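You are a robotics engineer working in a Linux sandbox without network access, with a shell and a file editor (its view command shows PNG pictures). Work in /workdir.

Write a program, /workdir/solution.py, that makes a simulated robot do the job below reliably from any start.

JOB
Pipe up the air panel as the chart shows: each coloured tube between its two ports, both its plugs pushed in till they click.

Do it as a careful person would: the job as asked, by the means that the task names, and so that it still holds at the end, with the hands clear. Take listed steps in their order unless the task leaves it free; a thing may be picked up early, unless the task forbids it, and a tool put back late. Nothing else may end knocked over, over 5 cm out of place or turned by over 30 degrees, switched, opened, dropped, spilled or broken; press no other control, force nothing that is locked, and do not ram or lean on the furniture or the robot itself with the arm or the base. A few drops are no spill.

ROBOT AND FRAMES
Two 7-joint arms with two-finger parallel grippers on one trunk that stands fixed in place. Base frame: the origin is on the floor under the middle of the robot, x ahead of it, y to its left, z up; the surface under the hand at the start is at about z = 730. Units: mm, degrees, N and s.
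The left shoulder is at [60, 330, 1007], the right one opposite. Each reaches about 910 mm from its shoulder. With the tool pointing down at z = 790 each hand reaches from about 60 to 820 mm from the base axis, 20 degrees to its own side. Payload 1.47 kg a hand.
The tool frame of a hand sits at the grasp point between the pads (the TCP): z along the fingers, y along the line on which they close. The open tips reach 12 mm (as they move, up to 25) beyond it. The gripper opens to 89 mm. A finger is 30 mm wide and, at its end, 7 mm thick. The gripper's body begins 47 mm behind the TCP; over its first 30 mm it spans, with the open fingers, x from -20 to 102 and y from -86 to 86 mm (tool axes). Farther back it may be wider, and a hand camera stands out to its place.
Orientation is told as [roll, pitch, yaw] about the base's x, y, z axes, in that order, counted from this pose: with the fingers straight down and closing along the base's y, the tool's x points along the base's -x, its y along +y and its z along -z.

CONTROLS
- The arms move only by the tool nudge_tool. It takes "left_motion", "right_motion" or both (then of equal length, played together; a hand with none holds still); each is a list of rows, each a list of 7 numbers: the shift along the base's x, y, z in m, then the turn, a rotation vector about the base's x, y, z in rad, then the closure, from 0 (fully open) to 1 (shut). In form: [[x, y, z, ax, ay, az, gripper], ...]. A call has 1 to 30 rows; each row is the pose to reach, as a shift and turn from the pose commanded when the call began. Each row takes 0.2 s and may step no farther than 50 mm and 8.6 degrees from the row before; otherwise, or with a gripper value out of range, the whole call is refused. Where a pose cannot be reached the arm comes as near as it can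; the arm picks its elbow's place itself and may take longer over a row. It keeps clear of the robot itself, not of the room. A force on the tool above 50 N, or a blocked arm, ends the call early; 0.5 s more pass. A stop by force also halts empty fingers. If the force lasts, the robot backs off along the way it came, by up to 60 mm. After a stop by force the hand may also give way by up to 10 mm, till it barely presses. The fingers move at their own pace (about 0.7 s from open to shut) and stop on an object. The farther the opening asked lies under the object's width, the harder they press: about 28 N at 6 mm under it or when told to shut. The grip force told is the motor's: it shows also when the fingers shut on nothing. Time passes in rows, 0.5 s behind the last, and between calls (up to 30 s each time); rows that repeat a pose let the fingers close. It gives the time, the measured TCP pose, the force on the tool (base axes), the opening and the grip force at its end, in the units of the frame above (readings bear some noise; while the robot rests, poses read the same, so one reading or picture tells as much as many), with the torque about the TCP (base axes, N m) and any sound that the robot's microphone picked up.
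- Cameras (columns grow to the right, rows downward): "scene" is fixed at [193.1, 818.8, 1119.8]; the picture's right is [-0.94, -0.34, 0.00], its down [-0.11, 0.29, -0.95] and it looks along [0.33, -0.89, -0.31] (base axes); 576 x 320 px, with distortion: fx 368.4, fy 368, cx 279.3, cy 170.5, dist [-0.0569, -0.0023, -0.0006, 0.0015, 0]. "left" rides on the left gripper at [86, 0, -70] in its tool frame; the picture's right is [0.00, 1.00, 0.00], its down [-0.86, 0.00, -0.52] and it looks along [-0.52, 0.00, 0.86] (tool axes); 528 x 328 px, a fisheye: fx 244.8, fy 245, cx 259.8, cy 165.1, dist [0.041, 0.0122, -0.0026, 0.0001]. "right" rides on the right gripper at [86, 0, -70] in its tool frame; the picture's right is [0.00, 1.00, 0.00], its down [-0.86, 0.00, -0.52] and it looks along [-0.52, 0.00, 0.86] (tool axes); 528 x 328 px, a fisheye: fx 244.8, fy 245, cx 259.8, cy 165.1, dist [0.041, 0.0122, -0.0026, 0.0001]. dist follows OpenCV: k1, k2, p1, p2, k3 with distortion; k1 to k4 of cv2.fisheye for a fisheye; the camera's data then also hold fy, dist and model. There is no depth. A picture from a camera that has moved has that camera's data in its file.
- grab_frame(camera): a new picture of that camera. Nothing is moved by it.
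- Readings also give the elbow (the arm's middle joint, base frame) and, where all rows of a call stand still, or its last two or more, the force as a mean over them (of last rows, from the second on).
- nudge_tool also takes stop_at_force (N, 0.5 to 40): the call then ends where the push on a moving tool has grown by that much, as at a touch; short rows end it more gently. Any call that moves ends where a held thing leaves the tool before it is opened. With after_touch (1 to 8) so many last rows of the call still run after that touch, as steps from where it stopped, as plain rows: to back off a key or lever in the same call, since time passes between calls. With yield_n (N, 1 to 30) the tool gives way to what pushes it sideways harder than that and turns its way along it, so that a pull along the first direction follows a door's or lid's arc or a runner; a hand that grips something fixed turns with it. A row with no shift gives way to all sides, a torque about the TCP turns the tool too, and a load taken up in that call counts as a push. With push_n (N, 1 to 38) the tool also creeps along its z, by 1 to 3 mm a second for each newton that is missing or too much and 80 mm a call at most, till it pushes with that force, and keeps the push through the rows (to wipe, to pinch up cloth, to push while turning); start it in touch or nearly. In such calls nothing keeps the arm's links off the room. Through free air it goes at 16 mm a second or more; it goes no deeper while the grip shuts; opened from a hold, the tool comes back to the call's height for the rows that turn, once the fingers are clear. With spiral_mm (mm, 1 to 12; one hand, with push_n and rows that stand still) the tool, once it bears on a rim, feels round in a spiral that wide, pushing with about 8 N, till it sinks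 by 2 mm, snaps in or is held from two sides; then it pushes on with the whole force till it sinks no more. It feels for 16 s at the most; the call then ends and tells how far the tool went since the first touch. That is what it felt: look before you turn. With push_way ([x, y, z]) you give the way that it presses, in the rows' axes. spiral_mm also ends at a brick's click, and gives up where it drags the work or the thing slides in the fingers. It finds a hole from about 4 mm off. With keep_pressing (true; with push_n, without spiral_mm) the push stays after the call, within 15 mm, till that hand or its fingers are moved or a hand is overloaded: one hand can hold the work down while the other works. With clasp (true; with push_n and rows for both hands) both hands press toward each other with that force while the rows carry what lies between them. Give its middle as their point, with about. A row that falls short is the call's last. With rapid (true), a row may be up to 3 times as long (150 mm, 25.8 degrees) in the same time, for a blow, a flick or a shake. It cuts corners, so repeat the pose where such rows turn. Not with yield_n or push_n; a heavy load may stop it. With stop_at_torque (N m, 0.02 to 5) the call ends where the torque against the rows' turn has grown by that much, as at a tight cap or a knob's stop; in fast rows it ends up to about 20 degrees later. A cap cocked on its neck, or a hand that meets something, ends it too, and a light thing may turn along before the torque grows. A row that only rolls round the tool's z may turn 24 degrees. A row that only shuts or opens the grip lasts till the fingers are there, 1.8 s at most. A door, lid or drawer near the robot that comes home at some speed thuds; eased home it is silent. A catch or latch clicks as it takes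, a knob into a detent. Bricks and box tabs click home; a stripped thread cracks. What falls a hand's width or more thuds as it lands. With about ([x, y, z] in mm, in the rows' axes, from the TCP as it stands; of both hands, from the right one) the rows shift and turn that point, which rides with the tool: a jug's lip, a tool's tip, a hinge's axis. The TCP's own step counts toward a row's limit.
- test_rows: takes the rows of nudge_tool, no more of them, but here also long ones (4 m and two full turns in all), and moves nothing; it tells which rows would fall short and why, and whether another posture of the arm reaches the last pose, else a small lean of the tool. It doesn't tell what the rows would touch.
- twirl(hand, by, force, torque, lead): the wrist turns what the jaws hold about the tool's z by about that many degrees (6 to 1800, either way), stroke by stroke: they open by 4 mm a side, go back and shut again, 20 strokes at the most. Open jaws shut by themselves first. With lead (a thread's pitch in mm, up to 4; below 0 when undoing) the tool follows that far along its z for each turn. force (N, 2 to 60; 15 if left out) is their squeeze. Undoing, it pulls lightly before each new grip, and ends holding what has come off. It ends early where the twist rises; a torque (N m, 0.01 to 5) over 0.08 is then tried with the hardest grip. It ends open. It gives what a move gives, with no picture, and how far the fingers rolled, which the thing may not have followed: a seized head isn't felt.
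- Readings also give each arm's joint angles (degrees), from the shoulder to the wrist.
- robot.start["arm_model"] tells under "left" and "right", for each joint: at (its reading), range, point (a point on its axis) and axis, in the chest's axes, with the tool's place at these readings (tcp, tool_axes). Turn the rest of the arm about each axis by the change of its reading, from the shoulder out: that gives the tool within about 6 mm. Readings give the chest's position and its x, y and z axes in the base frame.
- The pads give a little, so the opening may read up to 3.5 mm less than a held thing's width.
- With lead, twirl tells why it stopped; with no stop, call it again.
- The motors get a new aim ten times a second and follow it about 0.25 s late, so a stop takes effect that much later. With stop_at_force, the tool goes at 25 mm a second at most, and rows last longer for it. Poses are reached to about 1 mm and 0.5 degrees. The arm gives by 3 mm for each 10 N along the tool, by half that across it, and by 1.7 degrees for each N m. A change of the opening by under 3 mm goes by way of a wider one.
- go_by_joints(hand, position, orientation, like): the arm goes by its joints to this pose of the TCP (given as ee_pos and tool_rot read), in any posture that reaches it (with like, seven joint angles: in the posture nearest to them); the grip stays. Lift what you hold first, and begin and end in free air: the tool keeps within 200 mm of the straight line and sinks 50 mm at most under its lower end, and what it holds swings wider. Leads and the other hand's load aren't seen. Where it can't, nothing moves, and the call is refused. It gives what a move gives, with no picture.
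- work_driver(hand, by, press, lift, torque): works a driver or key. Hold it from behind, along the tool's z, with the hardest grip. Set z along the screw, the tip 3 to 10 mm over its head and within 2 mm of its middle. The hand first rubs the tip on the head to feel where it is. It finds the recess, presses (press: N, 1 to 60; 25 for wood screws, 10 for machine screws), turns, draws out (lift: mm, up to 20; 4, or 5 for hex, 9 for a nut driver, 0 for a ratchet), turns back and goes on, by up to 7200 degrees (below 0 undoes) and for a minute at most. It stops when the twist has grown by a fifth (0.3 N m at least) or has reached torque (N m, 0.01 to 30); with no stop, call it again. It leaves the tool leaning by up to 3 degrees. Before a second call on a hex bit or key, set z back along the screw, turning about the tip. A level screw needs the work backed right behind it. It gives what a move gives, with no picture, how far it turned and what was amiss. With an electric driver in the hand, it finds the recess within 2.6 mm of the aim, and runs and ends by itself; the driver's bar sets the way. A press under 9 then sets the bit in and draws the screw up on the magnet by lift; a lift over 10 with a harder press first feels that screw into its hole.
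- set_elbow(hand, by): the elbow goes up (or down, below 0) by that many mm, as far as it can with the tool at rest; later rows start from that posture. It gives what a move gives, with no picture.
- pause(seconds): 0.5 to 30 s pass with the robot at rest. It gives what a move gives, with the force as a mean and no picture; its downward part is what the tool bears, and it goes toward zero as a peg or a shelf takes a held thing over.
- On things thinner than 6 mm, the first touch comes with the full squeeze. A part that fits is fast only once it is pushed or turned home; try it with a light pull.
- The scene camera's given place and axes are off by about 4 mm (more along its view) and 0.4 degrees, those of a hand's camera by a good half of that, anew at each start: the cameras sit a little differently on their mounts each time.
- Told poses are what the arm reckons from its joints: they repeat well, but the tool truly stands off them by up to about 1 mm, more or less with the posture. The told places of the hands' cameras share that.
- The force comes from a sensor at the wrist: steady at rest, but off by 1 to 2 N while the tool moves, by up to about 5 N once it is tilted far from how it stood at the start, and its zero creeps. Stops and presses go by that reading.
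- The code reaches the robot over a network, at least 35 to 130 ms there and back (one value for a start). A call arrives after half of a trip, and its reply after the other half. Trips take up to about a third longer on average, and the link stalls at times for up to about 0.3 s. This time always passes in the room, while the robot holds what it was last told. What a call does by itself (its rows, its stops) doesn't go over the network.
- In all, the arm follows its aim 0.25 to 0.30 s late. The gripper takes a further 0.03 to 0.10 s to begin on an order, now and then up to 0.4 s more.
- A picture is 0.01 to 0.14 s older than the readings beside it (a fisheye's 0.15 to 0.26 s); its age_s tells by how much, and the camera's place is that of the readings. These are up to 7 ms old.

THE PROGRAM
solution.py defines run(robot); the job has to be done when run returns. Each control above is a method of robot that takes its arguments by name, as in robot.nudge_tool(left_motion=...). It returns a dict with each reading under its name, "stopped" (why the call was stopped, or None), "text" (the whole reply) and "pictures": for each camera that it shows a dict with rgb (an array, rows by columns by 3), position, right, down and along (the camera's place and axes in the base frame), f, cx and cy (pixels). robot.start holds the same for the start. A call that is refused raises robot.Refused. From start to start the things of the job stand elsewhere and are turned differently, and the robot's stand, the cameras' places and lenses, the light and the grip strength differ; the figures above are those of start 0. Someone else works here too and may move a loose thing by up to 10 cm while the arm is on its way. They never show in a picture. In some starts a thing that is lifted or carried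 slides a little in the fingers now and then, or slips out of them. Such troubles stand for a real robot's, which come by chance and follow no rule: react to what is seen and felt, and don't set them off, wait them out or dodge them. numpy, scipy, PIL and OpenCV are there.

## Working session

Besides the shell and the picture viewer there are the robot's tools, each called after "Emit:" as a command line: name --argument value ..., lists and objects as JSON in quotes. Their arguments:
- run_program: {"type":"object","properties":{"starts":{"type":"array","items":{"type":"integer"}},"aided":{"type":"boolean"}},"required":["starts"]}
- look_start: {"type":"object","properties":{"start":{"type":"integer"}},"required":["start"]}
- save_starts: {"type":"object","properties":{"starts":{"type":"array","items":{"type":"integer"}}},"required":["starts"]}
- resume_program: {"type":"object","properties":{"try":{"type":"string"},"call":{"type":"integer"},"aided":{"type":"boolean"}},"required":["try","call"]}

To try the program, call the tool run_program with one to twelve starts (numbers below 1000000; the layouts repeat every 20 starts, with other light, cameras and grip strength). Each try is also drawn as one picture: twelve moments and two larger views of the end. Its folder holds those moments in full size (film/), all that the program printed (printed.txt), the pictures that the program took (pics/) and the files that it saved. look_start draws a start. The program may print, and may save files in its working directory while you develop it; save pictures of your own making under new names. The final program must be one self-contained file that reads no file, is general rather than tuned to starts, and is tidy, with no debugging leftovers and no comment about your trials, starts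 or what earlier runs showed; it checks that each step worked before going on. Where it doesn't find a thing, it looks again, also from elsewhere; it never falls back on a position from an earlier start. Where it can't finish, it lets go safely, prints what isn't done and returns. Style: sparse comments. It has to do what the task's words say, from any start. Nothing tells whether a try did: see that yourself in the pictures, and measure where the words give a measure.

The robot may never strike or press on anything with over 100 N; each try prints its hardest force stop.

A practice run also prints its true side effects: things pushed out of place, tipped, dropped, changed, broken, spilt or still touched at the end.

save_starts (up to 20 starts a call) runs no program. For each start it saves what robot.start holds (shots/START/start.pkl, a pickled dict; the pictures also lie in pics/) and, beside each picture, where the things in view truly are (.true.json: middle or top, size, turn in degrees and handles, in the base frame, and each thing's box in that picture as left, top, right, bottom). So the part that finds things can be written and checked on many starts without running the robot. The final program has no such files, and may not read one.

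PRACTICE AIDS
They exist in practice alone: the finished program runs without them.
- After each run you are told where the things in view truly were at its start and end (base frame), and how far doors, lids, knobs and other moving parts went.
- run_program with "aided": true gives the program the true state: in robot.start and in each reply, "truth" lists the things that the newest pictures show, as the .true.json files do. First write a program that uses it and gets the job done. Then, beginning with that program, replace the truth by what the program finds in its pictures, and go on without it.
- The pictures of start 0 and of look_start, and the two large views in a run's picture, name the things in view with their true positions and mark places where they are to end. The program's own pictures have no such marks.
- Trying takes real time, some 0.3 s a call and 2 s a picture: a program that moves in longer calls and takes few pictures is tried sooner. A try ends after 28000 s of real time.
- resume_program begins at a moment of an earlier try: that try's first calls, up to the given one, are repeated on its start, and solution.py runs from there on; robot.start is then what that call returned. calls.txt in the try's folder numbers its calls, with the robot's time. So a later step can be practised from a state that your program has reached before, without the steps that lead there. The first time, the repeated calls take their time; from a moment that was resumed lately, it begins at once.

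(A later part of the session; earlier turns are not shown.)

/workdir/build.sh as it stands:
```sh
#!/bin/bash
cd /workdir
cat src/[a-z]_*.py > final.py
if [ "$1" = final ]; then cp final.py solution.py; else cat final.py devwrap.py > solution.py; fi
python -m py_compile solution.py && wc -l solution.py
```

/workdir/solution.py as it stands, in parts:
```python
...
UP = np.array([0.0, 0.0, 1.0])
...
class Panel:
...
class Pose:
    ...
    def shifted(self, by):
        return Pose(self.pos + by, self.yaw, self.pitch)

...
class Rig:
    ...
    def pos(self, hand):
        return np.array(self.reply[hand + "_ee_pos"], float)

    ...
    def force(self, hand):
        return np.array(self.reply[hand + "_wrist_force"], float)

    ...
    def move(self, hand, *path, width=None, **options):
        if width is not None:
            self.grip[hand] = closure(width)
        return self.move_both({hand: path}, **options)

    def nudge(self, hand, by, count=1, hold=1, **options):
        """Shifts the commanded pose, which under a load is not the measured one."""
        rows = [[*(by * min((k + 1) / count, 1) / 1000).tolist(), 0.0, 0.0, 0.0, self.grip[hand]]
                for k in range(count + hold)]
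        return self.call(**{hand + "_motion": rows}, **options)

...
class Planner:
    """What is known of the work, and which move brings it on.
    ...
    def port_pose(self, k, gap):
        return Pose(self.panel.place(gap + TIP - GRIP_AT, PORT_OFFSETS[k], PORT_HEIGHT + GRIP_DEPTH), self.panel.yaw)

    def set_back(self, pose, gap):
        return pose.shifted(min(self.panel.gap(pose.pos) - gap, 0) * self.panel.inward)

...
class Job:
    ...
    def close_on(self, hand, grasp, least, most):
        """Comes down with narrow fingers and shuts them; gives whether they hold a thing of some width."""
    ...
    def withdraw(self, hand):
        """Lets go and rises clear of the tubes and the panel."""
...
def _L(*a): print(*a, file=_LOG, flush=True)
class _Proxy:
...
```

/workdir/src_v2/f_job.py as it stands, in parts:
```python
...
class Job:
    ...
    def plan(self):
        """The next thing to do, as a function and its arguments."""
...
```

```bash
cd /workdir; cut -c1-190 runs/023_start83293/log.txt | grep -v "^  tangle" | head -190
```

```text
SURVEY 1 call 7 views 4 seated [0, 2, 3, 4, 6, 7, 8, 9]
PLAN left red y-15 lead 0 port 1 at [411.  -7.] to [481. 294.] land [405.   4.] h0
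    #9 t=672 l [469.4, 39.2, 845.7] [-0.2, 12.2, -15.0] F [-0.2, 0.4, 1.4] w 88.7 j [-114, 143, -175]   
    #11 t=674 l [411.3, -6.4, 832.1] [0.2, -0.3, -14.8] F [0.2, 1.0, 0.7] w 88.7 j [-98, 140, -162]   
  look_closely -> <red [415.9  -7.3 736.3] h-15 r0 s0.95> true [417.0, -8.0, 737.0] h166 tilt91
    #13 t=675 l [409.8, -5.3, 817.3] [0.0, 0.3, -14.8] F [0.2, 0.6, 1.3] w 21.5 j [-99, 141, -164]   
    #14 t=678 l [410.5, -5.7, 756.8] [0.0, 0.3, -14.8] F [-0.1, 0.7, 1.2] w 21.5 j [-104, 148, -169]   
    #15 t=680 l [410.6, -5.7, 757.1] [-0.4, -0.1, -14.8] F [0.4, 0.4, 1.4] w 12.8 j [-104, 148, -169]   
  pick -> <red [  5.5  -0.  -20.8] h0 r-0 s0.00> 
    #16 t=684 l [410.4, -5.7, 826.7] [0.3, -0.2, -14.8] F [0.1, 0.7, 0.5] w 12.8 j [-97, 140, -162]   
    #17 t=688 l [410.6, -5.9, 919.8] [0.1, 0.0, -21.7] F [0.5, 0.8, 0.5] w 12.8 j [-92, 135, -163]   
    #18 t=694 l [410.5, -6.4, 1040.1] [0.1, -13.1, -22.1] F [0.5, 0.7, 0.7] w 12.8 j [-92, 141, -147]   
    #19 t=699 l [410.6, -5.2, 1150.1] [-0.1, -29.5, -22.1] F [1.1, 0.6, 0.6] w 12.8 j [-96, 151, -137]   
    #20 t=704 l [410.4, -6.1, 1255.4] [0.2, -44.8, -22.1] F [1.2, 0.8, 0.8] w 12.8 j [-94, 156, -131]   
    #21 t=707 l [455.1, 4.6, 1255.9] [-0.1, -45.2, 0.6] F [1.1, 0.9, 0.6] w 12.8 j [-94, 154, -115]   
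    #22 t=713 l [414.0, 196.3, 896.9] [-0.4, -5.2, 0.0] F [0.5, 1.0, 1.0] w 12.8 j [-95, 119, -130]   
    #23 t=716 l [480.9, 294.3, 817.1] [0.1, 0.0, -0.2] F [0.2, 0.6, 0.5] w 12.8 j [-72, 77, -147]   
    #24 t=718 l [480.0, 293.8, 794.9] [0.2, 0.2, 0.2] F [-0.1, 0.5, 0.4] w 12.8 j [-67, 71, -144]   
  carry -> True 
  sight -> <red [  5.4   0.7 -20.7] h0 r1 s0.95> [534.9 295.4 775.3] [-83.3   1.3  70.7] 
    #26 t=719 l [500.8, 294.7, 796.0] [-0.3, -0.1, 0.2] F [0.1, 0.6, 0.7] w 12.8 j [-63, 68, -144]   
    #27 t=720 l [500.8, 294.6, 796.0] [0.2, 0.2, -0.3] F [-0.2, 0.9, 0.6] w 12.8 j [-62, 67, -144]   
    #28 t=724 l [517.8, 294.3, 795.4] [0.1, 0.2, -0.1] F [-0.2, 0.9, 0.0] w 12.8 j [-59, 65, -144] snap stopped in row 13 (left hand): the force on the tool changed by as muc 
   TRUTH click [([445.0, -10.0, 737.0], 54.0, 90), ([524.0, 295.0, 775.0], 90.0, 91)]
    #30 t=726 l [518.0, 294.2, 795.6] [0.3, 0.9, -0.1] F [-13.5, 2.6, 6.9] w 12.8 j [-58, 64, -144]   
    #31 t=727 l [517.8, 294.3, 795.4] [0.2, 0.4, -0.1] F [-3.5, 2.0, 2.2] w 12.8 j [-58, 65, -144]   
   TRUTH bedded [([444.0, -9.0, 737.0], 52.0, 90), ([524.0, 295.0, 775.0], 90.0, 91)]
  insert -> True 
    #33 t=729 l [517.7, 294.3, 795.3] [0.1, 0.3, -0.1] F [0.1, 0.6, 1.0] w 24.4 j [-59, 65, -144]   
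   TRUTH open [([444.0, -9.0, 737.0], 52.0, 90), ([524.0, 295.0, 775.0], 90.0, 91)]
    #35 t=730 l [517.7, 294.3, 795.3] [0.1, 0.3, -0.1] F [0.1, 0.6, 0.9] w 24.4 j [-59, 65, -144]   
    #36 t=732 l [518.8, 294.3, 880.2] [0.2, 0.0, -0.2] F [0.2, 0.8, 0.8] w 24.4 j [-72, 81, -152]   
    #37 t=734 l [414.5, 294.8, 940.2] [-0.4, 0.0, -0.2] F [0.3, 0.6, 1.1] w 88.7 j [-110, 123, -145]   
   TRUTH gone [([444.0, -9.0, 737.0], 52.0, 90), ([524.0, 295.0, 775.0], 90.0, 91)]
  carry_out -> True 
SURVEY 2 call 45 views 4 seated [0, 1, 2, 3, 4, 6, 7, 8, 9]
PLAN left red y-38 lead 0 port 5 at [439.  -6.] to [481.   9.]
    #47 t=747 l [504.6, 13.6, 846.7] [-0.2, 12.0, -37.5] F [-0.3, 1.1, 0.9] w 88.7 j [-7, 58, -158]   
    #49 t=749 l [438.4, -6.2, 831.1] [0.0, 0.2, -38.1] F [0.3, 0.7, 0.6] w 88.7 j [-16, 64, -148]   
  look_closely -> <red [443.1  -8.7 736.3] h-38 r0 s0.96> true [444.0, -9.0, 737.0] h142 tilt90
    #51 t=750 l [438.7, -5.0, 818.1] [0.3, 0.1, -37.6] F [-0.1, 1.0, 0.8] w 21.5 j [-15, 62, -147]   
    #52 t=753 l [438.3, -5.1, 756.2] [0.0, -0.3, -37.6] F [0.4, 1.0, 0.9] w 21.5 j [-10, 54, -142]   
    #53 t=755 l [438.4, -5.1, 756.2] [0.0, -0.3, -38.1] F [0.5, 0.8, 0.8] w 12.8 j [-10, 54, -143]   
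  pick -> <red [  5.8   0.  -19.9] h0 r-0 s0.00> 
    #54 t=758 l [438.8, -4.6, 818.5] [0.0, -0.3, -38.1] F [0.3, 0.8, 0.7] w 12.8 j [-16, 63, -147]   
    #55 t=759 l [444.3, -2.1, 817.3] [0.0, -0.3, -30.1] F [0.5, 0.6, 0.3] w 12.8 j [-15, 62, -140]   
    #56 t=761 l [444.6, 5.6, 818.1] [-0.2, 0.1, -7.8] F [0.0, 0.8, 0.4] w 12.8 j [-14, 59, -121]   
    #57 t=763 l [480.9, 9.1, 817.5] [0.0, -0.1, 0.0] F [0.0, 0.6, 0.7] w 12.8 j [-11, 54, -117]   
    #58 t=765 l [480.6, 9.3, 795.1] [0.0, -0.1, 0.0] F [0.3, 0.8, 1.2] w 12.8 j [-10, 52, -116]   
  carry -> True 
  sight -> <red [  5.9   0.8 -20. ] h0 r0 s0.94> [534.8  10.1 774.9] [-83.3   1.3  70.7] 
    #60 t=766 l [499.8, 9.8, 794.9] [0.0, 0.1, 0.0] F [0.0, 0.8, 0.6] w 12.8 j [-8, 51, -117]   
    #61 t=767 l [500.2, 9.0, 794.9] [0.0, 0.1, 0.0] F [0.2, 0.9, 0.6] w 12.8 j [-8, 51, -117]   
    #62 t=771 l [517.4, 9.3, 794.9] [0.4, 0.6, -0.1] F [-0.4, 0.7, 0.9] w 12.8 j [-7, 49, -119] snap stopped in row 14 (left hand): the force on the tool changed by as muc 
   TRUTH click [([524.0, 10.0, 775.0], 90.0, 90), ([524.0, 295.0, 775.0], 90.0, 91)]
    #64 t=772 l [517.6, 9.2, 795.1] [0.8, 1.0, -0.1] F [-11.4, 5.2, 5.5] w 12.8 j [-7, 49, -120]   
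    #65 t=774 l [517.5, 9.3, 795.0] [0.5, 0.8, -0.1] F [-4.2, 2.3, 2.2] w 12.8 j [-7, 49, -119]   
   TRUTH bedded [([524.0, 10.0, 775.0], 90.0, 89), ([524.0, 295.0, 775.0], 90.0, 91)]
  insert -> True 
    #67 t=776 l [517.5, 9.3, 795.0] [0.5, 0.8, -0.1] F [0.3, 0.7, 0.8] w 24.4 j [-7, 49, -119]   
   TRUTH open [([524.0, 10.0, 775.0], 90.0, 90), ([524.0, 295.0, 775.0], 90.0, 91)]
    #69 t=778 l [517.5, 9.3, 795.0] [0.5, 0.8, -0.1] F [0.4, 0.6, 0.6] w 24.4 j [-7, 49, -119]   
    #70 t=779 l [519.3, 8.9, 879.7] [0.1, 0.5, -0.1] F [0.4, 0.7, 0.7] w 24.4 j [-11, 56, -124]   
    #71 t=781 l [414.5, 9.5, 939.3] [-0.2, 0.0, -0.1] F [0.4, 0.6, 0.8] w 88.7 j [-31, 77, -127]   
   TRUTH gone [([524.0, 10.0, 775.0], 90.0, 90), ([524.0, 295.0, 775.0], 90.0, 91)]
  carry_out -> True 
SURVEY 3 call 79 views 4 seated [0, 1, 2, 3, 4, 5, 6, 7, 8, 9]
PLAN None
    #80 t=793 l [474.7, 188.9, 914.6] [0.1, 0.2, 0.2] F [0.2, 0.9, 0.4] w 88.7 j [-70, 97, -132]   
    #81 t=794 l [507.8, 189.3, 856.5] [-0.1, -0.3, -0.4] F [0.3, 0.5, 0.8] w 21.5 j [-55, 79, -132]   
    #82 t=798 l [508.2, 188.7, 795.1] [0.0, 0.3, 0.1] F [0.2, 0.7, 0.9] w 21.5 j [-47, 68, -127]   
    #83 t=800 l [508.1, 189.1, 795.0] [0.1, 0.3, 0.1] F [0.3, 2.0, 1.2] w 12.5 j [-47, 68, -127]   
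    #84 t=801 l [508.0, 189.2, 794.9] [0.0, 0.1, 0.2] F [0.9, 1.6, 1.0] w 12.5 j [-47, 68, -127]  stopped in row 5 (left hand): the force on the tool changed by as much 
    #85 t=803 l [509.0, 189.5, 793.8] [0.3, 1.1, 0.1] F [1.3, 0.8, 1.1] w 12.5 j [-46, 67, -128]  stopped in row 8 (left hand): the force on the tool changed by as much 
   TRUTH click [([524.0, 10.0, 775.0], 90.0, 90), ([524.0, 295.0, 775.0], 90.0, 91)]
    #87 t=805 l [509.0, 189.5, 793.7] [0.2, 0.9, 0.1] F [-10.7, 3.2, 1.1] w 12.5 j [-46, 67, -128]   
    #88 t=807 l [508.9, 189.4, 793.6] [0.1, 0.8, 0.2] F [-4.0, 2.5, 0.6] w 12.5 j [-47, 67, -128]   
   TRUTH bedded [([524.0, 10.0, 775.0], 90.0, 90), ([524.0, 295.0, 775.0], 90.0, 91)]
    #90 t=809 l [508.9, 189.4, 793.6] [0.2, 0.9, 0.2] F [0.5, 1.0, 0.8] w 24.4 j [-46, 67, -128]   
   TRUTH open [([524.0, 10.0, 775.0], 90.0, 90), ([524.0, 295.0, 775.0], 90.0, 91)]
    #92 t=810 l [508.9, 189.5, 793.7] [0.2, 0.9, 0.2] F [0.3, 1.1, 0.9] w 24.4 j [-46, 67, -128]   
    #93 t=812 l [511.7, 189.1, 881.6] [0.0, 0.2, 0.2] F [-0.2, 0.8, 1.1] w 24.4 j [-57, 82, -134]   
    #94 t=814 l [414.5, 189.8, 940.0] [-0.1, -0.1, 0.3] F [0.0, 1.0, 1.1] w 88.7 j [-86, 116, -128]   
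   TRUTH gone [([524.0, 10.0, 775.0], 90.0, 90), ([524.0, 295.0, 775.0], 90.0, 91)]
  try_seat -> True 
    #97 t=818 r [474.8, -70.8, 914.4] [-0.2, -0.2, 0.2] F [-0.7, 0.5, 1.0] w 88.7 j [-89, 117, -158]   
    #98 t=820 r [507.2, -70.6, 855.8] [-0.1, 0.2, 0.1] F [-0.5, 0.2, 0.6] w 21.5 j [-100, 125, -169]   
    #99 t=823 r [507.9, -71.1, 795.9] [0.0, 0.1, 0.1] F [-0.7, 0.7, 0.8] w 21.5 j [-104, 131, -173]   
    #100 t=824 r [507.9, -70.8, 795.9] [0.0, 0.1, 0.2] F [-1.1, 2.4, 0.9] w 12.8 j [-104, 131, -173]   
    #101 t=826 r [507.8, -70.8, 795.8] [0.1, -0.1, 0.2] F [-0.9, 1.3, 0.8] w 12.8 j [-104, 131, -174]  stopped in row 7 (right hand): the force on the tool changed by as muc 
    #102 t=829 r [510.3, -70.3, 793.5] [-0.1, 0.7, 0.4] F [0.5, 1.6, 0.7] w 12.5 j [-105, 131, -174]  stopped in row 10 (right hand): the force on the tool changed by as mu 
   TRUTH click [([524.0, 10.0, 775.0], 90.0, 90), ([524.0, 295.0, 775.0], 90.0, 91)]
    #104 t=831 r [510.4, -70.2, 793.7] [-0.1, 1.0, 0.3] F [-12.9, 0.2, 1.5] w 12.5 j [-105, 131, -174]   
    #105 t=832 r [510.3, -70.3, 793.6] [-0.1, 0.6, 0.2] F [-2.8, 1.7, 0.8] w 12.5 j [-105, 131, -174]   
   TRUTH bedded [([524.0, 10.0, 775.0], 90.0, 90), ([524.0, 295.0, 775.0], 90.0, 91)]
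    #107 t=834 r [512.3, -71.1, 795.9] [0.2, 0.1, 0.2] F [-0.4, 0.1, 0.9] w 24.4 j [-105, 131, -174]   
   TRUTH open [([524.0, 10.0, 775.0], 90.0, 90), ([524.0, 295.0, 775.0], 90.0, 91)]
    #109 t=835 r [512.3, -71.0, 795.9] [0.2, 0.1, 0.2] F [-0.4, 0.2, 0.9] w 24.4 j [-105, 131, -174]   
    #110 t=837 r [511.4, -71.1, 880.1] [-0.3, -0.1, 0.2] F [-0.7, 0.2, 0.8] w 24.4 j [-98, 122, -168]   
    #111 t=839 r [415.0, -71.0, 939.0] [0.2, 0.2, -0.3] F [-0.7, 0.4, 0.7] w 88.7 j [-74, 112, -135]   
   TRUTH gone [([524.0, 10.0, 775.0], 90.0, 90), ([524.0, 295.0, 775.0], 90.0, 91)]
  try_seat -> True 
  check_seats [2, 7] [0, 1, 2, 3, 4, 5, 6, 7, 8, 9]
SURVEY 4 call 120 views 4 seated [0, 1, 2, 3, 4, 5, 6, 7, 8, 9]
PLAN None
    #121 t=854 r [475.0, -141.5, 914.3] [0.0, 0.0, 0.0] F [-0.5, 0.5, 0.6] w 88.7 j [-59, 85, -146]   
    #122 t=855 r [507.9, -141.4, 857.1] [0.0, 0.3, -0.1] F [-0.3, -0.1, 0.5] w 21.5 j [-36, 63, -137]   
    #123 t=858 r [507.0, -140.6, 794.5] [0.2, -0.1, 0.4] F [-0.6, 0.4, 0.9] w 21.5 j [-29, 54, -131]   
    #124 t=860 r [507.1, -140.7, 794.6] [0.2, -0.2, 0.4] F [-0.4, 0.1, 0.7] w 12.8 j [-29, 54, -131]   
    #125 t=862 r [507.0, -140.7, 794.5] [0.3, -0.4, 0.4] F [-0.5, 0.1, 0.7] w 12.8 j [-29, 54, -131]  stopped in row 8 (right hand): the force on the tool changed by as muc 
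    #126 t=864 r [508.8, -140.5, 793.9] [0.0, 0.9, 0.6] F [1.4, 0.5, 0.7] w 12.5 j [-29, 54, -132]  stopped in row 9 (right hand): the force on the tool changed by as muc 
   TRUTH click [([524.0, 10.0, 775.0], 90.0, 90), ([524.0, 295.0, 775.0], 90.0, 91)]
    #128 t=866 r [508.7, -140.2, 793.8] [-0.2, 0.6, 0.2] F [-13.4, -3.3, 4.7] w 12.5 j [-28, 53, -131]   
    #129 t=868 r [508.6, -140.4, 793.6] [0.2, 0.3, 0.3] F [-3.0, 0.3, 0.7] w 12.5 j [-29, 54, -132]   
   TRUTH bedded [([524.0, 10.0, 775.0], 90.0, 90), ([524.0, 295.0, 775.0], 90.0, 91)]
    #131 t=869 r [510.2, -140.6, 794.8] [0.4, -0.2, 0.3] F [-0.5, 0.2, 0.9] w 24.4 j [-29, 54, -132]   
   TRUTH open [([524.0, 10.0, 775.0], 90.0, 90), ([524.0, 295.0, 775.0], 90.0, 91)]
    #133 t=871 r [510.1, -140.6, 794.7] [0.4, -0.2, 0.3] F [-0.5, 0.1, 0.7] w 24.4 j [-29, 54, -132]   
    #134 t=872 r [509.5, -140.3, 879.9] [-0.3, 0.0, 0.2] F [-0.4, 0.0, 0.7] w 24.4 j [-38, 65, -139]   
    #135 t=874 r [415.3, -140.7, 939.5] [-0.2, -0.2, -0.1] F [-0.9, 0.8, 0.8] w 88.7 j [-87, 120, -133]   
   TRUTH gone [([524.0, 10.0, 775.0], 90.0, 90), ([524.0, 295.0, 775.0], 90.0, 91)]
  try_seat -> True 
    #138 t=879 r [474.8, -70.6, 915.3] [-0.1, 0.0, 0.0] F [-0.2, 0.2, 0.5] w 88.7 j [-84, 111, -161]   
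    #139 t=880 r [508.2, -71.7, 856.9] [0.2, 0.1, 0.0] F [-0.6, 0.1, 0.9] w 21.5 j [-97, 122, -171]   
    #140 t=884 r [507.7, -70.4, 794.8] [0.2, 0.1, 0.0] F [-0.3, 0.2, 1.1] w 21.5 j [-102, 128, -175]   
    #141 t=885 r [507.4, -70.2, 794.7] [-0.2, -0.1, 0.1] F [-1.1, 0.7, 1.1] w 12.5 j [-102, 128, -175]   
    #142 t=887 r [507.3, -70.2, 794.7] [-0.2, -0.2, 0.0] F [-0.3, 0.2, 1.6] w 12.5 j [-104, 131, -173]  stopped in row 6 (right hand): the force on the tool changed by as muc 
    #143 t=889 r [509.8, -70.3, 792.8] [0.0, 0.7, 0.1] F [1.4, 1.3, 1.3] w 12.5 j [-105, 131, -174]  stopped in row 9 (right hand): the force on the tool changed by as muc 
   TRUTH click [([524.0, 10.0, 775.0], 90.0, 90), ([524.0, 295.0, 775.0], 90.0, 91)]
    #145 t=891 r [509.9, -70.2, 792.8] [-0.3, 0.7, 0.2] F [-14.3, -2.3, 4.8] w 12.5 j [-105, 131, -174]   
    #146 t=893 r [509.7, -70.3, 792.8] [-0.1, 0.3, 0.1] F [-2.3, -0.6, 0.9] w 12.5 j [-105, 131, -174]   
   TRUTH bedded [([524.0, 10.0, 775.0], 90.0, 90), ([524.0, 295.0, 775.0], 90.0, 91)]
    #148 t=894 r [510.4, -70.8, 794.7] [0.1, -0.2, 0.1] F [-0.5, -0.1, 1.1] w 24.4 j [-104, 131, -174]   
   TRUTH open [([524.0, 10.0, 775.0], 90.0, 90), ([524.0, 295.0, 775.0], 90.0, 91)]
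    #150 t=896 r [510.4, -70.8, 794.6] [0.1, -0.2, 0.1] F [-0.3, 0.1, 1.1] w 24.4 j [-104, 131, -174]   
    #151 t=898 r [510.4, -70.3, 879.6] [0.1, -0.2, 0.1] F [-0.4, 0.4, 1.1] w 24.4 j [-98, 122, -168]   
    #152 t=899 r [414.8, -70.8, 939.5] [-0.1, 0.1, 0.2] F [-0.9, 0.5, 0.8] w 88.7 j [-73, 112, -135]   
   TRUTH gone [([524.0, 10.0, 775.0], 90.0, 90), ([524.0, 295.0, 775.0], 90.0, 91)]
  try_seat -> True 
  check_seats [2, 7, 8, 7] [0, 1, 2, 3, 4, 5, 6, 7, 8, 9]
SURVEY 5 call 161 views 4 seated [0, 1, 2, 3, 4, 5, 6, 7, 8, 9]
PLAN None
  check_seats [2, 7, 8, 7] [0, 1, 2, 3, 4, 5, 6, 7, 8, 9]
END real 498 s
```

```bash
cd /workdir; ./build.sh && cat >> solution.py <<'EOF'
def run(robot):
    job = Job(_Proxy(robot)); rig = job.rig
    job.panel = Panel(np.array([535.0, 49.2, 775.0]), 0.0); job.plan = Planner(job.panel, {})
    def tr(tag):
        rig.robot.grab_frame(camera='scene')
        _L('   TRUTH', tag, [(t['centre'], t.get('tilt')) for t in _T.get('truth', []) if t['name'] == 'red plug' and abs(t['centre'][1] - 10) < 20])
    tr('start')
    hand, grasp, inward = 'left', job.plan.port_pose(5, -3), job.panel.inward
    rig.move(hand, job.plan.set_back(grasp, 60).shifted(120 * UP))
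    job.close_on(hand, grasp, 11, 14.5); tr('gripped')
    for _ in range(14):
        rig.nudge(hand, -0.5 * inward, hold=2); tr('pull')
        if rig.pos(hand)[0] < grasp.pos[0] - 4: break
    for _ in range(24):
        rig.nudge(hand, 0.5 * inward, hold=2); tr('push')
        if rig.force(hand)[0] < -14: break
    job.withdraw(hand); tr('end')
EOF
python -m py_compile solution.py
```

```text
1482 solution.py
```

Emit:
resume_program --try "022_start83293" --call 385 --aided true

```text
start 83293: the program ran to its end; ended at 856 s after 86 calls; force stops 0; side effects: none; picture: runs/024_start83293/film.png
truly, at the start (base frame, mm): blue air tube middle [332.0, -37.0, 733.0]; blue plug middle [431.0, 56.0, 736.0], turned -66.0 degrees; blue plug middle [467.0, -26.0, 736.0], turned -66.0 degrees; red air tube middle [264.0, -220.0, 733.0]; red plug middle [369.0, -136.0, 736.0], turned -71.0 degrees; red plug middle [399.0, -221.0, 736.0], turned -71.0 degrees; yellow air tube middle [290.0, 309.0, 734.0]; yellow plug middle [398.0, 391.0, 736.0], turned -72.0 degrees; yellow plug middle [426.0, 305.0, 737.0], turned -73.0 degrees; green air tube middle [366.0, 242.0, 733.0]; green plug middle [495.0, 283.0, 736.0], turned -92.0 degrees; green plug middle [492.0, 193.0, 736.0], turned -92.0 degrees; black air tube middle [253.0, -41.0, 733.0]; black plug middle [358.0, 41.0, 736.0], turned -76.0 degrees; black plug middle [388.0, -43.0, 736.0], turned -68.0 degrees
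truly, at the end (base frame, mm): blue air tube middle [420.0, 236.0, 751.0]; blue plug middle [524.0, 380.0, 775.0], turned -90.0 degrees; blue plug middle [524.0, 95.0, 775.0], turned -90.0 degrees; red air tube middle [419.0, 152.0, 758.0]; red plug middle [524.0, 10.0, 775.0], turned 90.0 degrees; red plug middle [524.0, 295.0, 775.0], turned 90.0 degrees; yellow air tube middle [401.0, 125.0, 751.0]; yellow plug middle [524.0, 190.0, 775.0], turned -90.0 degrees; yellow plug middle [524.0, 50.0, 775.0], turned -90.0 degrees; green air tube middle [410.0, -151.0, 754.0]; green plug middle [524.0, -30.0, 775.0], turned -90.0 degrees; green plug middle [524.0, -270.0, 775.0], turned -90.0 degrees; black air tube middle [401.0, -114.0, 749.0]; black plug middle [524.0, -70.0, 775.0], turned -90.0 degrees; black plug middle [524.0, -140.0, 775.0], turned -90.0 degrees; tube chart middle [773.0, 68.0, 863.0], turned -78.0 degrees
```

```bash
cd /workdir; ./build.sh final; md5sum solution.py sol_022.py; cut -c1-150 runs/024_start83293/log.txt
```

```text
1344 solution.py
86fd4a36c7040ad28b4d18c9fd0a5d7e  solution.py
86fd4a36c7040ad28b4d18c9fd0a5d7e  sol_022.py
   TRUTH start [([524.0, 10.0, 775.0], 91)]
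    #2 t=793 l [475.6, 9.3, 915.5] [-0.2, -0.1, 0.2] F [0.4, 0.8, 0.7] w 88.7 j [-19, 65, -122]   
    #3 t=794 l [507.9, 9.0, 856.9] [0.1, 0.3, -0.2] F [0.4, 0.6, 0.9] w 21.5 j [-12, 57, -121]   
    #4 t=798 l [507.7, 9.3, 795.0] [0.1, 0.0, 0.0] F [0.1, 1.0, 1.0] w 21.5 j [-9, 51, -117]   
    #5 t=799 l [507.6, 9.3, 794.8] [0.0, 0.0, 0.0] F [0.1, 1.0, 1.1] w 12.8 j [-9, 51, -117]   
   TRUTH gripped [([524.0, 10.0, 775.0], 91)]
    #7 t=800 l [507.6, 9.3, 794.8] [0.0, 0.0, 0.0] F [0.0, 0.9, 1.2] w 12.8 j [-9, 51, -117]   
   TRUTH pull [([524.0, 10.0, 775.0], 91)]
    #9 t=802 l [507.6, 9.4, 794.8] [-0.1, -0.1, 0.0] F [2.7, -0.5, 1.2] w 12.8 j [-9, 51, -117]   
   TRUTH pull [([524.0, 10.0, 775.0], 91)]
    #11 t=803 l [507.6, 9.4, 794.8] [-0.1, -0.1, 0.0] F [2.7, -0.6, 1.2] w 12.8 j [-9, 51, -117]   
   TRUTH pull [([524.0, 10.0, 775.0], 91)]
    #13 t=805 l [507.6, 9.4, 794.8] [-0.1, -0.1, 0.0] F [2.6, -0.6, 1.0] w 12.8 j [-9, 51, -117]   
   TRUTH pull [([524.0, 10.0, 775.0], 91)]
    #15 t=806 l [507.6, 9.4, 794.7] [-0.1, -0.2, 0.1] F [4.0, -0.5, 1.2] w 12.8 j [-9, 51, -117]   
   TRUTH pull [([524.0, 10.0, 775.0], 91)]
    #17 t=808 l [507.6, 9.4, 794.7] [-0.1, -0.2, 0.1] F [4.0, -0.2, 1.2] w 12.8 j [-9, 51, -117]   
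   TRUTH pull [([524.0, 10.0, 775.0], 91)]
    #19 t=809 l [507.5, 9.6, 794.7] [-0.2, -0.3, 0.0] F [6.8, -1.9, 1.1] w 12.8 j [-9, 51, -117]   
   TRUTH pull [([524.0, 10.0, 775.0], 91)]
    #21 t=810 l [507.5, 9.6, 794.7] [-0.2, -0.3, 0.0] F [6.7, -1.7, 1.2] w 12.8 j [-9, 51, -117]   
   TRUTH pull [([524.0, 10.0, 775.0], 91)]
    #23 t=812 l [507.4, 9.6, 794.7] [-0.2, -0.4, 0.0] F [8.3, -2.1, 1.2] w 12.8 j [-9, 51, -117]   
   TRUTH pull [([524.0, 10.0, 775.0], 91)]
    #25 t=813 l [507.4, 9.6, 794.7] [-0.2, -0.4, 0.0] F [8.3, -1.9, 1.1] w 12.8 j [-9, 51, -117]   
   TRUTH pull [([524.0, 10.0, 775.0], 91)]
    #27 t=814 l [507.4, 9.7, 794.7] [-0.2, -0.4, 0.0] F [8.2, -1.7, 1.1] w 12.8 j [-9, 51, -117]   
   TRUTH pull [([524.0, 10.0, 775.0], 91)]
    #29 t=816 l [507.2, 9.6, 794.8] [-0.1, -0.4, 0.1] F [9.2, -1.7, 0.9] w 12.8 j [-9, 51, -117]   
   TRUTH pull [([523.0, 10.0, 775.0], 91)]
    #31 t=817 l [505.9, 9.7, 794.6] [-0.2, -0.4, 0.0] F [9.5, -3.0, 1.1] w 12.8 j [-9, 51, -117]   
   TRUTH pull [([522.0, 10.0, 775.0], 90)]
    #33 t=818 l [505.5, 9.6, 794.6] [-0.1, -0.4, 0.1] F [9.5, -2.0, 1.0] w 12.8 j [-9, 51, -117]   
   TRUTH pull [([522.0, 10.0, 775.0], 90)]
    #35 t=820 l [505.4, 9.7, 794.7] [-0.1, -0.4, 0.0] F [9.0, -2.4, 1.2] w 12.8 j [-9, 51, -117]   
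   TRUTH push [([522.0, 10.0, 775.0], 90)]
    #37 t=821 l [505.5, 9.7, 794.7] [-0.2, -0.3, -0.1] F [7.6, -2.4, 1.2] w 12.8 j [-9, 51, -117]   
   TRUTH push [([522.0, 10.0, 775.0], 90)]
    #39 t=822 l [505.5, 9.6, 794.8] [-0.1, -0.3, 0.1] F [6.1, -0.6, 1.2] w 12.8 j [-9, 51, -117]   
   TRUTH push [([522.0, 10.0, 775.0], 90)]
    #41 t=824 l [505.5, 9.6, 794.8] [-0.1, -0.3, 0.1] F [5.9, -0.7, 1.3] w 12.8 j [-9, 51, -117]   
   TRUTH push [([522.0, 10.0, 775.0], 90)]
    #43 t=825 l [505.5, 9.6, 794.8] [-0.1, -0.2, 0.0] F [4.5, -0.7, 1.2] w 12.8 j [-9, 51, -117]   
   TRUTH push [([522.0, 10.0, 775.0], 90)]
    #45 t=826 l [505.5, 9.6, 794.8] [-0.1, -0.2, 0.0] F [4.7, -0.6, 1.2] w 12.8 j [-9, 51, -117]   
   TRUTH push [([522.0, 10.0, 775.0], 90)]
    #47 t=828 l [505.5, 9.5, 794.9] [0.1, -0.1, 0.1] F [2.8, 1.5, 1.2] w 12.8 j [-9, 51, -117]   
   TRUTH push [([522.0, 10.0, 775.0], 90)]
    #49 t=829 l [505.5, 9.5, 794.9] [0.1, -0.1, 0.1] F [3.0, 1.3, 1.2] w 12.8 j [-9, 51, -117]   
   TRUTH push [([522.0, 10.0, 775.0], 90)]
    #51 t=830 l [505.5, 9.5, 794.9] [0.1, -0.1, 0.1] F [1.0, 1.3, 1.4] w 12.8 j [-9, 51, -117]   
   TRUTH push [([522.0, 10.0, 775.0], 90)]
    #53 t=832 l [505.5, 9.5, 794.9] [0.1, -0.1, 0.0] F [0.5, 1.0, 1.5] w 12.8 j [-9, 51, -117]   
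   TRUTH push [([522.0, 10.0, 775.0], 90)]
    #55 t=833 l [505.5, 9.5, 794.9] [0.0, 0.0, 0.0] F [-1.9, 0.3, 1.5] w 12.8 j [-9, 51, -117]   
   TRUTH push [([522.0, 10.0, 775.0], 90)]
    #57 t=835 l [505.6, 9.4, 795.0] [0.1, 0.1, 0.1] F [-3.4, 1.8, 2.5] w 12.8 j [-9, 51, -117]   
   TRUTH push [([522.0, 10.0, 775.0], 90)]
    #59 t=836 l [505.6, 9.4, 795.0] [0.1, 0.1, 0.1] F [-3.4, 1.9, 2.5] w 12.8 j [-9, 51, -117]   
   TRUTH push [([522.0, 10.0, 775.0], 90)]
    #61 t=837 l [505.6, 9.4, 795.0] [0.1, 0.2, 0.0] F [-4.7, 1.7, 2.9] w 12.8 j [-9, 51, -117]   
   TRUTH push [([522.0, 10.0, 775.0], 90)]
    #63 t=839 l [505.6, 9.4, 795.0] [0.1, 0.2, 0.0] F [-4.6, 1.6, 3.0] w 12.8 j [-9, 51, -117]   
   TRUTH push [([522.0, 10.0, 775.0], 90)]
    #65 t=840 l [505.6, 9.5, 795.0] [0.1, 0.2, 0.0] F [-5.9, 1.5, 3.2] w 12.8 j [-9, 51, -118]   
   TRUTH push [([522.0, 10.0, 775.0], 90)]
    #67 t=841 l [505.7, 9.3, 795.0] [0.2, 0.3, 0.1] F [-7.3, 2.9, 4.1] w 12.8 j [-8, 51, -117]   
   TRUTH push [([522.0, 10.0, 775.0], 90)]
    #69 t=843 l [505.8, 9.3, 795.0] [0.3, 0.3, 0.0] F [-8.6, 2.8, 4.4] w 12.8 j [-8, 51, -118]   
   TRUTH push [([522.0, 10.0, 775.0], 90)]
    #71 t=844 l [505.8, 9.3, 795.0] [0.3, 0.4, 0.0] F [-8.4, 2.8, 4.4] w 12.8 j [-8, 51, -118]   
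   TRUTH push [([522.0, 10.0, 775.0], 90)]
    #73 t=845 l [506.4, 9.3, 794.9] [0.2, 0.4, 0.0] F [-8.1, 2.4, 4.3] w 12.8 j [-8, 51, -118]   
   TRUTH push [([522.0, 10.0, 775.0], 90)]
    #75 t=847 l [506.4, 9.3, 794.9] [0.2, 0.3, 0.0] F [-8.1, 2.5, 4.1] w 12.8 j [-8, 51, -118]   
   TRUTH push [([522.0, 10.0, 775.0], 90)]
    #77 t=848 l [507.0, 9.2, 795.0] [0.2, 0.4, -0.1] F [-8.8, 2.2, 4.2] w 12.8 j [-8, 51, -118]   
   TRUTH push [([523.0, 10.0, 775.0], 90)]
    #79 t=850 l [507.5, 9.2, 795.0] [0.2, 0.4, -0.1] F [-9.0, 2.1, 4.1] w 12.8 j [-8, 51, -118]   
   TRUTH push [([523.0, 10.0, 775.0], 90)]
    #81 t=851 l [508.2, 9.2, 794.9] [0.3, 0.4, 0.0] F [-8.2, 2.9, 4.3] w 12.8 j [-8, 51, -118]   
   TRUTH push [([524.0, 10.0, 775.0], 90)]
    #83 t=853 l [508.1, 9.3, 794.9] [0.3, 0.4, -0.1] F [0.4, 0.7, 0.8] w 24.4 j [-8, 51, -118]   
    #84 t=855 l [512.7, 9.3, 879.9] [-0.3, 0.0, -0.1] F [0.1, 0.7, 0.5] w 24.4 j [-13, 57, -123]   
    #85 t=856 l [414.9, 9.0, 940.3] [0.1, -0.3, 0.3] F [0.3, 0.2, 0.9] w 88.7 j [-32, 78, -125]   
   TRUTH end [([524.0, 10.0, 775.0], 90)]
```

Emit:
run_program --starts '[301404,69149,132651,588392,568114,111575,335456,138898]'

```text
start 301404: the program ran to its end; ended at 728 s after 353 calls; force stops 0; side effects: none; picture: runs/025_start301404/film.png
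truly, at the start (base frame, mm): blue air tube middle [334.0, 28.0, 734.0]; blue plug middle [467.0, 47.0, 736.0], turned -102.0 degrees; blue plug middle [450.0, -42.0, 736.0], turned -102.0 degrees; red air tube middle [370.0, -247.0, 733.0]; red plug middle [503.0, -226.0, 736.0], turned -101.0 degrees; red plug middle [486.0, -315.0, 736.0], turned -101.0 degrees; yellow air tube middle [376.0, 401.0, 733.0]; yellow plug middle [510.0, 381.0, 736.0], turned -118.0 degrees; yellow plug middle [467.0, 302.0, 736.0], turned -118.0 degrees; green air tube middle [371.0, 225.0, 733.0]; green plug middle [505.0, 210.0, 736.0], turned -116.0 degrees; green plug middle [466.0, 129.0, 736.0], turned -116.0 degrees; black air tube middle [410.0, -38.0, 733.0]; black plug middle [542.0, -13.0, 736.0], turned -99.0 degrees; black plug middle [529.0, -102.0, 736.0], turned -99.0 degrees
truly, at the end (base frame, mm): blue air tube middle [470.0, 238.0, 752.0]; blue plug middle [574.0, 380.0, 775.0], turned -90.0 degrees; blue plug middle [574.0, 95.0, 775.0], turned -90.0 degrees; red air tube middle [469.0, 152.0, 752.0]; red plug middle [574.0, 295.0, 775.0], turned -90.0 degrees; red plug middle [574.0, 10.0, 775.0], turned -90.0 degrees; yellow air tube middle [451.0, 124.0, 752.0]; yellow plug middle [574.0, 190.0, 775.0], turned -90.0 degrees; yellow plug middle [574.0, 50.0, 775.0], turned -90.0 degrees; green air tube middle [460.0, -151.0, 754.0]; green plug middle [574.0, -30.0, 775.0], turned -90.0 degrees; green plug middle [574.0, -270.0, 775.0], turned -90.0 degrees; black air tube middle [451.0, -96.0, 750.0]; black plug middle [574.0, -70.0, 775.0], turned -90.0 degrees; black plug middle [574.0, -140.0, 775.0], turned -90.0 degrees

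start 69149: the program ran to its end; ended at 760 s after 367 calls; force stops 0; side effects: none; picture: runs/025_start69149/film.png
truly, at the start (base frame, mm): blue air tube middle [388.0, -21.0, 733.0]; blue plug middle [476.0, 81.0, 736.0], turned -60.0 degrees; blue plug middle [521.0, 3.0, 736.0], turned -60.0 degrees; red air tube middle [288.0, -262.0, 732.0]; red plug middle [412.0, -208.0, 736.0], turned -86.0 degrees; red plug middle [418.0, -298.0, 736.0], turned -86.0 degrees; yellow air tube middle [356.0, 333.0, 734.0]; yellow plug middle [478.0, 376.0, 736.0], turned -91.0 degrees; yellow plug middle [489.0, 289.0, 736.0], turned -92.0 degrees; green air tube middle [323.0, 276.0, 734.0]; green plug middle [449.0, 249.0, 737.0], turned -126.0 degrees; green plug middle [409.0, 162.0, 736.0], turned -123.0 degrees; black air tube middle [399.0, -131.0, 733.0]; black plug middle [507.0, -51.0, 736.0], turned -73.0 degrees; black plug middle [534.0, -137.0, 736.0], turned -73.0 degrees; tube chart middle [808.0, 143.0, 863.0], turned -91.0 degrees
truly, at the end (base frame, mm): blue air tube middle [469.0, 236.0, 753.0]; blue plug middle [574.0, 380.0, 775.0], turned -90.0 degrees; blue plug middle [574.0, 95.0, 775.0], turned -90.0 degrees; red air tube middle [468.0, 153.0, 756.0]; red plug middle [574.0, 295.0, 775.0], turned -90.0 degrees; red plug middle [574.0, 10.0, 775.0], turned -90.0 degrees; yellow air tube middle [452.0, 115.0, 750.0]; yellow plug middle [574.0, 190.0, 775.0], turned -90.0 degrees; yellow plug middle [574.0, 50.0, 775.0], turned -90.0 degrees; green air tube middle [460.0, -151.0, 756.0]; green plug middle [574.0, -270.0, 774.0], turned 89.0 degrees; green plug middle [574.0, -30.0, 775.0], turned 90.0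 degrees; black air tube middle [450.0, -101.0, 751.0]; black plug middle [574.0, -70.0, 775.0], turned -90.0 degrees; black plug middle [574.0, -140.0, 775.0], turned -90.0 degrees

start 132651: the program ran to its end; ended at 1076 s after 526 calls; force stops 1, the hardest at 56 N; side effects: none; picture: runs/025_start132651/film.png
truly, at the start (base frame, mm): blue air tube middle [358.0, -100.0, 734.0]; blue plug middle [468.0, -22.0, 736.0], turned -74.0 degrees; blue plug middle [492.0, -109.0, 736.0], turned -76.0 degrees; red air tube middle [306.0, -169.0, 735.0]; red plug middle [425.0, -105.0, 736.0], turned -81.0 degrees; red plug middle [440.0, -194.0, 736.0], turned -81.0 degrees; yellow air tube middle [398.0, 283.0, 733.0]; yellow plug middle [530.0, 311.0, 736.0], turned -98.0 degrees; yellow plug middle [519.0, 221.0, 736.0], turned -98.0 degrees; green air tube middle [299.0, 187.0, 733.0]; green plug middle [431.0, 214.0, 736.0], turned -98.0 degrees; green plug middle [419.0, 125.0, 736.0], turned -98.0 degrees; black air tube middle [352.0, -93.0, 735.0]; black plug middle [488.0, -68.0, 736.0], turned -99.0 degrees; black plug middle [466.0, -159.0, 736.0], turned -97.0 degrees
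truly, at the end (base frame, mm): blue air tube middle [470.0, 233.0, 756.0]; blue plug middle [574.0, 380.0, 775.0], turned -90.0 degrees; blue plug middle [574.0, 95.0, 775.0], turned -90.0 degrees; red air tube middle [468.0, 153.0, 755.0]; red plug middle [574.0, 295.0, 775.0], turned -90.0 degrees; red plug middle [574.0, 10.0, 775.0], turned -90.0 degrees; yellow air tube middle [452.0, 122.0, 749.0]; yellow plug middle [574.0, 190.0, 775.0], turned -90.0 degrees; yellow plug middle [574.0, 50.0, 775.0], turned -90.0 degrees; green air tube middle [459.0, -144.0, 768.0]; green plug middle [574.0, -30.0, 775.0], turned -90.0 degrees; green plug middle [574.0, -270.0, 774.0], turned -91.0 degrees; black air tube middle [456.0, -105.0, 763.0]; black plug middle [574.0, -70.0, 775.0], turned 91.0 degrees; black plug middle [572.0, -140.0, 775.0], turned -90.0 degrees

start 588392: the program ran to its end; ended at 719 s after 336 calls; force stops 0; side effects: none; picture: runs/025_start588392/film.png
truly, at the start (base frame, mm): blue air tube middle [298.0, -7.0, 733.0]; blue plug middle [434.0, -7.0, 736.0], turned -104.0 degrees; blue plug middle [403.0, -91.0, 736.0], turned -111.0 degrees; red air tube middle [351.0, -418.0, 733.0]; red plug middle [469.0, -352.0, 736.0], turned -80.0 degrees; red plug middle [484.0, -441.0, 736.0], turned -80.0 degrees; yellow air tube middle [331.0, 310.0, 733.0]; yellow plug middle [464.0, 290.0, 736.0], turned -118.0 degrees; yellow plug middle [422.0, 210.0, 736.0], turned -118.0 degrees; green air tube middle [278.0, 69.0, 735.0]; green plug middle [389.0, 146.0, 736.0], turned -74.0 degrees; green plug middle [412.0, 60.0, 736.0], turned -77.0 degrees; black air tube middle [337.0, -205.0, 733.0]; black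 plug middle [454.0, -139.0, 736.0], turned -80.0 degrees; black plug middle [470.0, -228.0, 736.0], turned -80.0 degrees; tube chart middle [776.0, 8.0, 863.0], turned -80.0 degrees
truly, at the end (base frame, mm): blue air tube middle [420.0, 140.0, 753.0]; blue plug middle [524.0, 280.0, 775.0], turned -90.0 degrees; blue plug middle [524.0, -5.0, 775.0], turned -90.0 degrees; red air tube middle [418.0, 52.0, 755.0]; red plug middle [524.0, 195.0, 775.0], turned -90.0 degrees; red plug middle [524.0, -90.0, 775.0], turned -90.0 degrees; yellow air tube middle [403.0, 32.0, 749.0]; yellow plug middle [524.0, 90.0, 775.0], turned -90.0 degrees; yellow plug middle [524.0, -50.0, 775.0], turned -90.0 degrees; green air tube middle [410.0, -247.0, 755.0]; green plug middle [524.0, -130.0, 775.0], turned -90.0 degrees; green plug middle [524.0, -370.0, 775.0], turned -90.0 degrees; black air tube middle [408.0, -233.0, 753.0]; black plug middle [524.0, -170.0, 775.0], turned -90.0 degrees; black plug middle [524.0, -240.0, 775.0], turned -90.0 degrees

start 568114: the program ran to its end; ended at 685 s after 336 calls; force stops 0; side effects: none; picture: runs/025_start568114/film.png
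truly, at the start (base frame, mm): blue air tube middle [499.0, 1.0, 733.0]; blue plug middle [631.0, 26.0, 736.0], turned -99.0 degrees; blue plug middle [618.0, -63.0, 736.0], turned -99.0 degrees; red air tube middle [457.0, -312.0, 733.0]; red plug middle [578.0, -253.0, 736.0], turned -84.0 degrees; red plug middle [588.0, -343.0, 736.0], turned -84.0 degrees; yellow air tube middle [441.0, 170.0, 734.0]; yellow plug middle [551.0, 247.0, 736.0], turned -76.0 degrees; yellow plug middle [576.0, 162.0, 736.0], turned -77.0 degrees; green air tube middle [386.0, 64.0, 734.0]; green plug middle [512.0, 93.0, 736.0], turned -101.0 degrees; green plug middle [512.0, 4.0, 736.0], turned -93.0 degrees; black air tube middle [416.0, -157.0, 733.0]; black plug middle [540.0, -103.0, 736.0], turned -86.0 degrees; black plug middle [546.0, -193.0, 736.0], turned -86.0 degrees
truly, at the end (base frame, mm): blue air tube middle [569.0, 187.0, 753.0]; blue plug middle [674.0, 330.0, 775.0], turned -90.0 degrees; blue plug middle [674.0, 45.0, 775.0], turned -90.0 degrees; red air tube middle [568.0, 102.0, 755.0]; red plug middle [674.0, 245.0, 775.0], turned -90.0 degrees; red plug middle [674.0, -40.0, 775.0], turned -90.0 degrees; yellow air tube middle [553.0, 75.0, 747.0]; yellow plug middle [674.0, 140.0, 775.0], turned -90.0 degrees; yellow plug middle [674.0, 0.0, 775.0], turned -90.0 degrees; green air tube middle [560.0, -202.0, 755.0]; green plug middle [674.0, -80.0, 775.0], turned -90.0 degrees; green plug middle [674.0, -320.0, 775.0], turned -90.0 degrees; black air tube middle [550.0, -162.0, 751.0]; black plug middle [674.0, -120.0, 775.0], turned -90.0 degrees; black plug middle [674.0, -190.0, 775.0], turned -90.0 degrees

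start 111575: the program ran to its end; ended at 726 s after 354 calls; force stops 0; side effects: none; picture: runs/025_start111575/film.png
truly, at the start (base frame, mm): blue air tube middle [343.0, 53.0, 733.0]; blue plug middle [455.0, 141.0, 736.0], turned -62.0 degrees; blue plug middle [471.0, 50.0, 736.0], turned -75.0 degrees; red air tube middle [368.0, -220.0, 733.0]; red plug middle [503.0, -212.0, 736.0], turned -106.0 degrees; red plug middle [478.0, -298.0, 736.0], turned -106.0 degrees; yellow air tube middle [293.0, 367.0, 733.0]; yellow plug middle [389.0, 462.0, 736.0], turned -65.0 degrees; yellow plug middle [427.0, 381.0, 736.0], turned -65.0 degrees; green air tube middle [394.0, 203.0, 733.0]; green plug middle [510.0, 245.0, 736.0], turned -78.0 degrees; green plug middle [529.0, 157.0, 736.0], turned -78.0 degrees; black air tube middle [331.0, -91.0, 733.0]; black plug middle [430.0, -27.0, 736.0], turned -80.0 degrees; black plug middle [478.0, -98.0, 736.0], turned -86.0 degrees
truly, at the end (base frame, mm): blue air tube middle [470.0, 286.0, 753.0]; blue plug middle [574.0, 430.0, 775.0], turned -90.0 degrees; blue plug middle [574.0, 145.0, 775.0], turned -90.0 degrees; red air tube middle [468.0, 202.0, 756.0]; red plug middle [574.0, 345.0, 775.0], turned -90.0 degrees; red plug middle [574.0, 60.0, 775.0], turned -90.0 degrees; yellow air tube middle [454.0, 187.0, 749.0]; yellow plug middle [574.0, 240.0, 775.0], turned -90.0 degrees; yellow plug middle [574.0, 100.0, 775.0], turned -90.0 degrees; green air tube middle [462.0, -90.0, 756.0]; green plug middle [574.0, 20.0, 775.0], turned -90.0 degrees; green plug middle [574.0, -220.0, 775.0], turned -90.0 degrees; black air tube middle [457.0, -77.0, 753.0]; black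 plug middle [574.0, -20.0, 775.0], turned -90.0 degrees; black plug middle [574.0, -90.0, 775.0], turned -90.0 degrees

start 335456: the program ran to its end; ended at 703 s after 334 calls; force stops 0; side effects: none; picture: runs/025_start335456/film.png
truly, at the start (base frame, mm): blue air tube middle [295.0, 122.0, 735.0]; blue plug middle [424.0, 126.0, 736.0], turned -106.0 degrees; blue plug middle [411.0, 47.0, 736.0], turned -107.0 degrees; red air tube middle [290.0, -128.0, 733.0]; red plug middle [408.0, -61.0, 736.0], turned -80.0 degrees; red plug middle [424.0, -150.0, 736.0], turned -80.0 degrees; yellow air tube middle [314.0, 332.0, 733.0]; yellow plug middle [401.0, 435.0, 736.0], turned -60.0 degrees; yellow plug middle [447.0, 358.0, 736.0], turned -60.0 degrees; green air tube middle [319.0, 207.0, 734.0]; green plug middle [439.0, 271.0, 736.0], turned -82.0 degrees; green plug middle [449.0, 183.0, 736.0], turned -83.0 degrees; black air tube middle [323.0, 40.0, 733.0]; black plug middle [445.0, 94.0, 736.0], turned -92.0 degrees; black plug middle [454.0, 4.0, 736.0], turned -86.0 degrees
truly, at the end (base frame, mm): blue air tube middle [420.0, 287.0, 752.0]; blue plug middle [524.0, 430.0, 775.0], turned -90.0 degrees; blue plug middle [524.0, 145.0, 775.0], turned -90.0 degrees; red air tube middle [419.0, 203.0, 754.0]; red plug middle [524.0, 345.0, 775.0], turned -90.0 degrees; red plug middle [524.0, 60.0, 775.0], turned -90.0 degrees; yellow air tube middle [402.0, 173.0, 751.0]; yellow plug middle [524.0, 240.0, 775.0], turned -90.0 degrees; yellow plug middle [524.0, 100.0, 775.0], turned -90.0 degrees; green air tube middle [410.0, -100.0, 754.0]; green plug middle [524.0, 20.0, 775.0], turned -90.0 degrees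; green plug middle [524.0, -220.0, 775.0], turned -90.0 degrees; black air tube middle [409.0, -85.0, 754.0]; black plug middle [524.0, -20.0, 775.0], turned -90.0 degrees; black plug middle [524.0, -90.0, 775.0], turned -90.0 degrees

start 138898: the program ran to its end; ended at 967 s after 457 calls; force stops 0; side effects: none; picture: runs/025_start138898/film.png
truly, at the start (base frame, mm): blue air tube middle [441.0, -1.0, 733.0]; blue plug middle [537.0, 94.0, 736.0], turned -65.0 degrees; blue plug middle [576.0, 13.0, 736.0], turned -65.0 degrees; red air tube middle [315.0, -154.0, 730.0]; red plug middle [434.0, -91.0, 737.0], turned -81.0 degrees; red plug middle [447.0, -179.0, 736.0], turned -82.0 degrees; yellow air tube middle [433.0, 360.0, 733.0]; yellow plug middle [549.0, 430.0, 736.0], turned -78.0 degrees; yellow plug middle [567.0, 342.0, 736.0], turned -78.0 degrees; green air tube middle [457.0, 230.0, 733.0]; green plug middle [585.0, 273.0, 736.0], turned -91.0 degrees; green plug middle [584.0, 183.0, 736.0], turned -91.0 degrees; black air tube middle [390.0, -71.0, 735.0]; black plug middle [456.0, 35.0, 736.0], turned -56.0 degrees; black plug middle [506.0, -40.0, 736.0], turned -56.0 degrees
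truly, at the end (base frame, mm): blue air tube middle [520.0, 237.0, 753.0]; blue plug middle [624.0, 380.0, 775.0], turned -90.0 degrees; blue plug middle [624.0, 95.0, 775.0], turned -90.0 degrees; red air tube middle [520.0, 153.0, 755.0]; red plug middle [624.0, 295.0, 775.0], turned -90.0 degrees; red plug middle [624.0, 10.0, 775.0], turned -91.0 degrees; yellow air tube middle [501.0, 117.0, 752.0]; yellow plug middle [624.0, 190.0, 775.0], turned -90.0 degrees; yellow plug middle [624.0, 50.0, 775.0], turned -90.0 degrees; green air tube middle [512.0, -154.0, 751.0]; green plug middle [624.0, -30.0, 775.0], turned -90.0 degrees; green plug middle [624.0, -270.0, 775.0], turned -90.0 degrees; black air tube middle [514.0, -117.0, 750.0]; black plug middle [624.0, -70.0, 775.0], turned -90.0 degrees; black plug middle [624.0, -140.0, 775.0], turned -90.0 degrees
```

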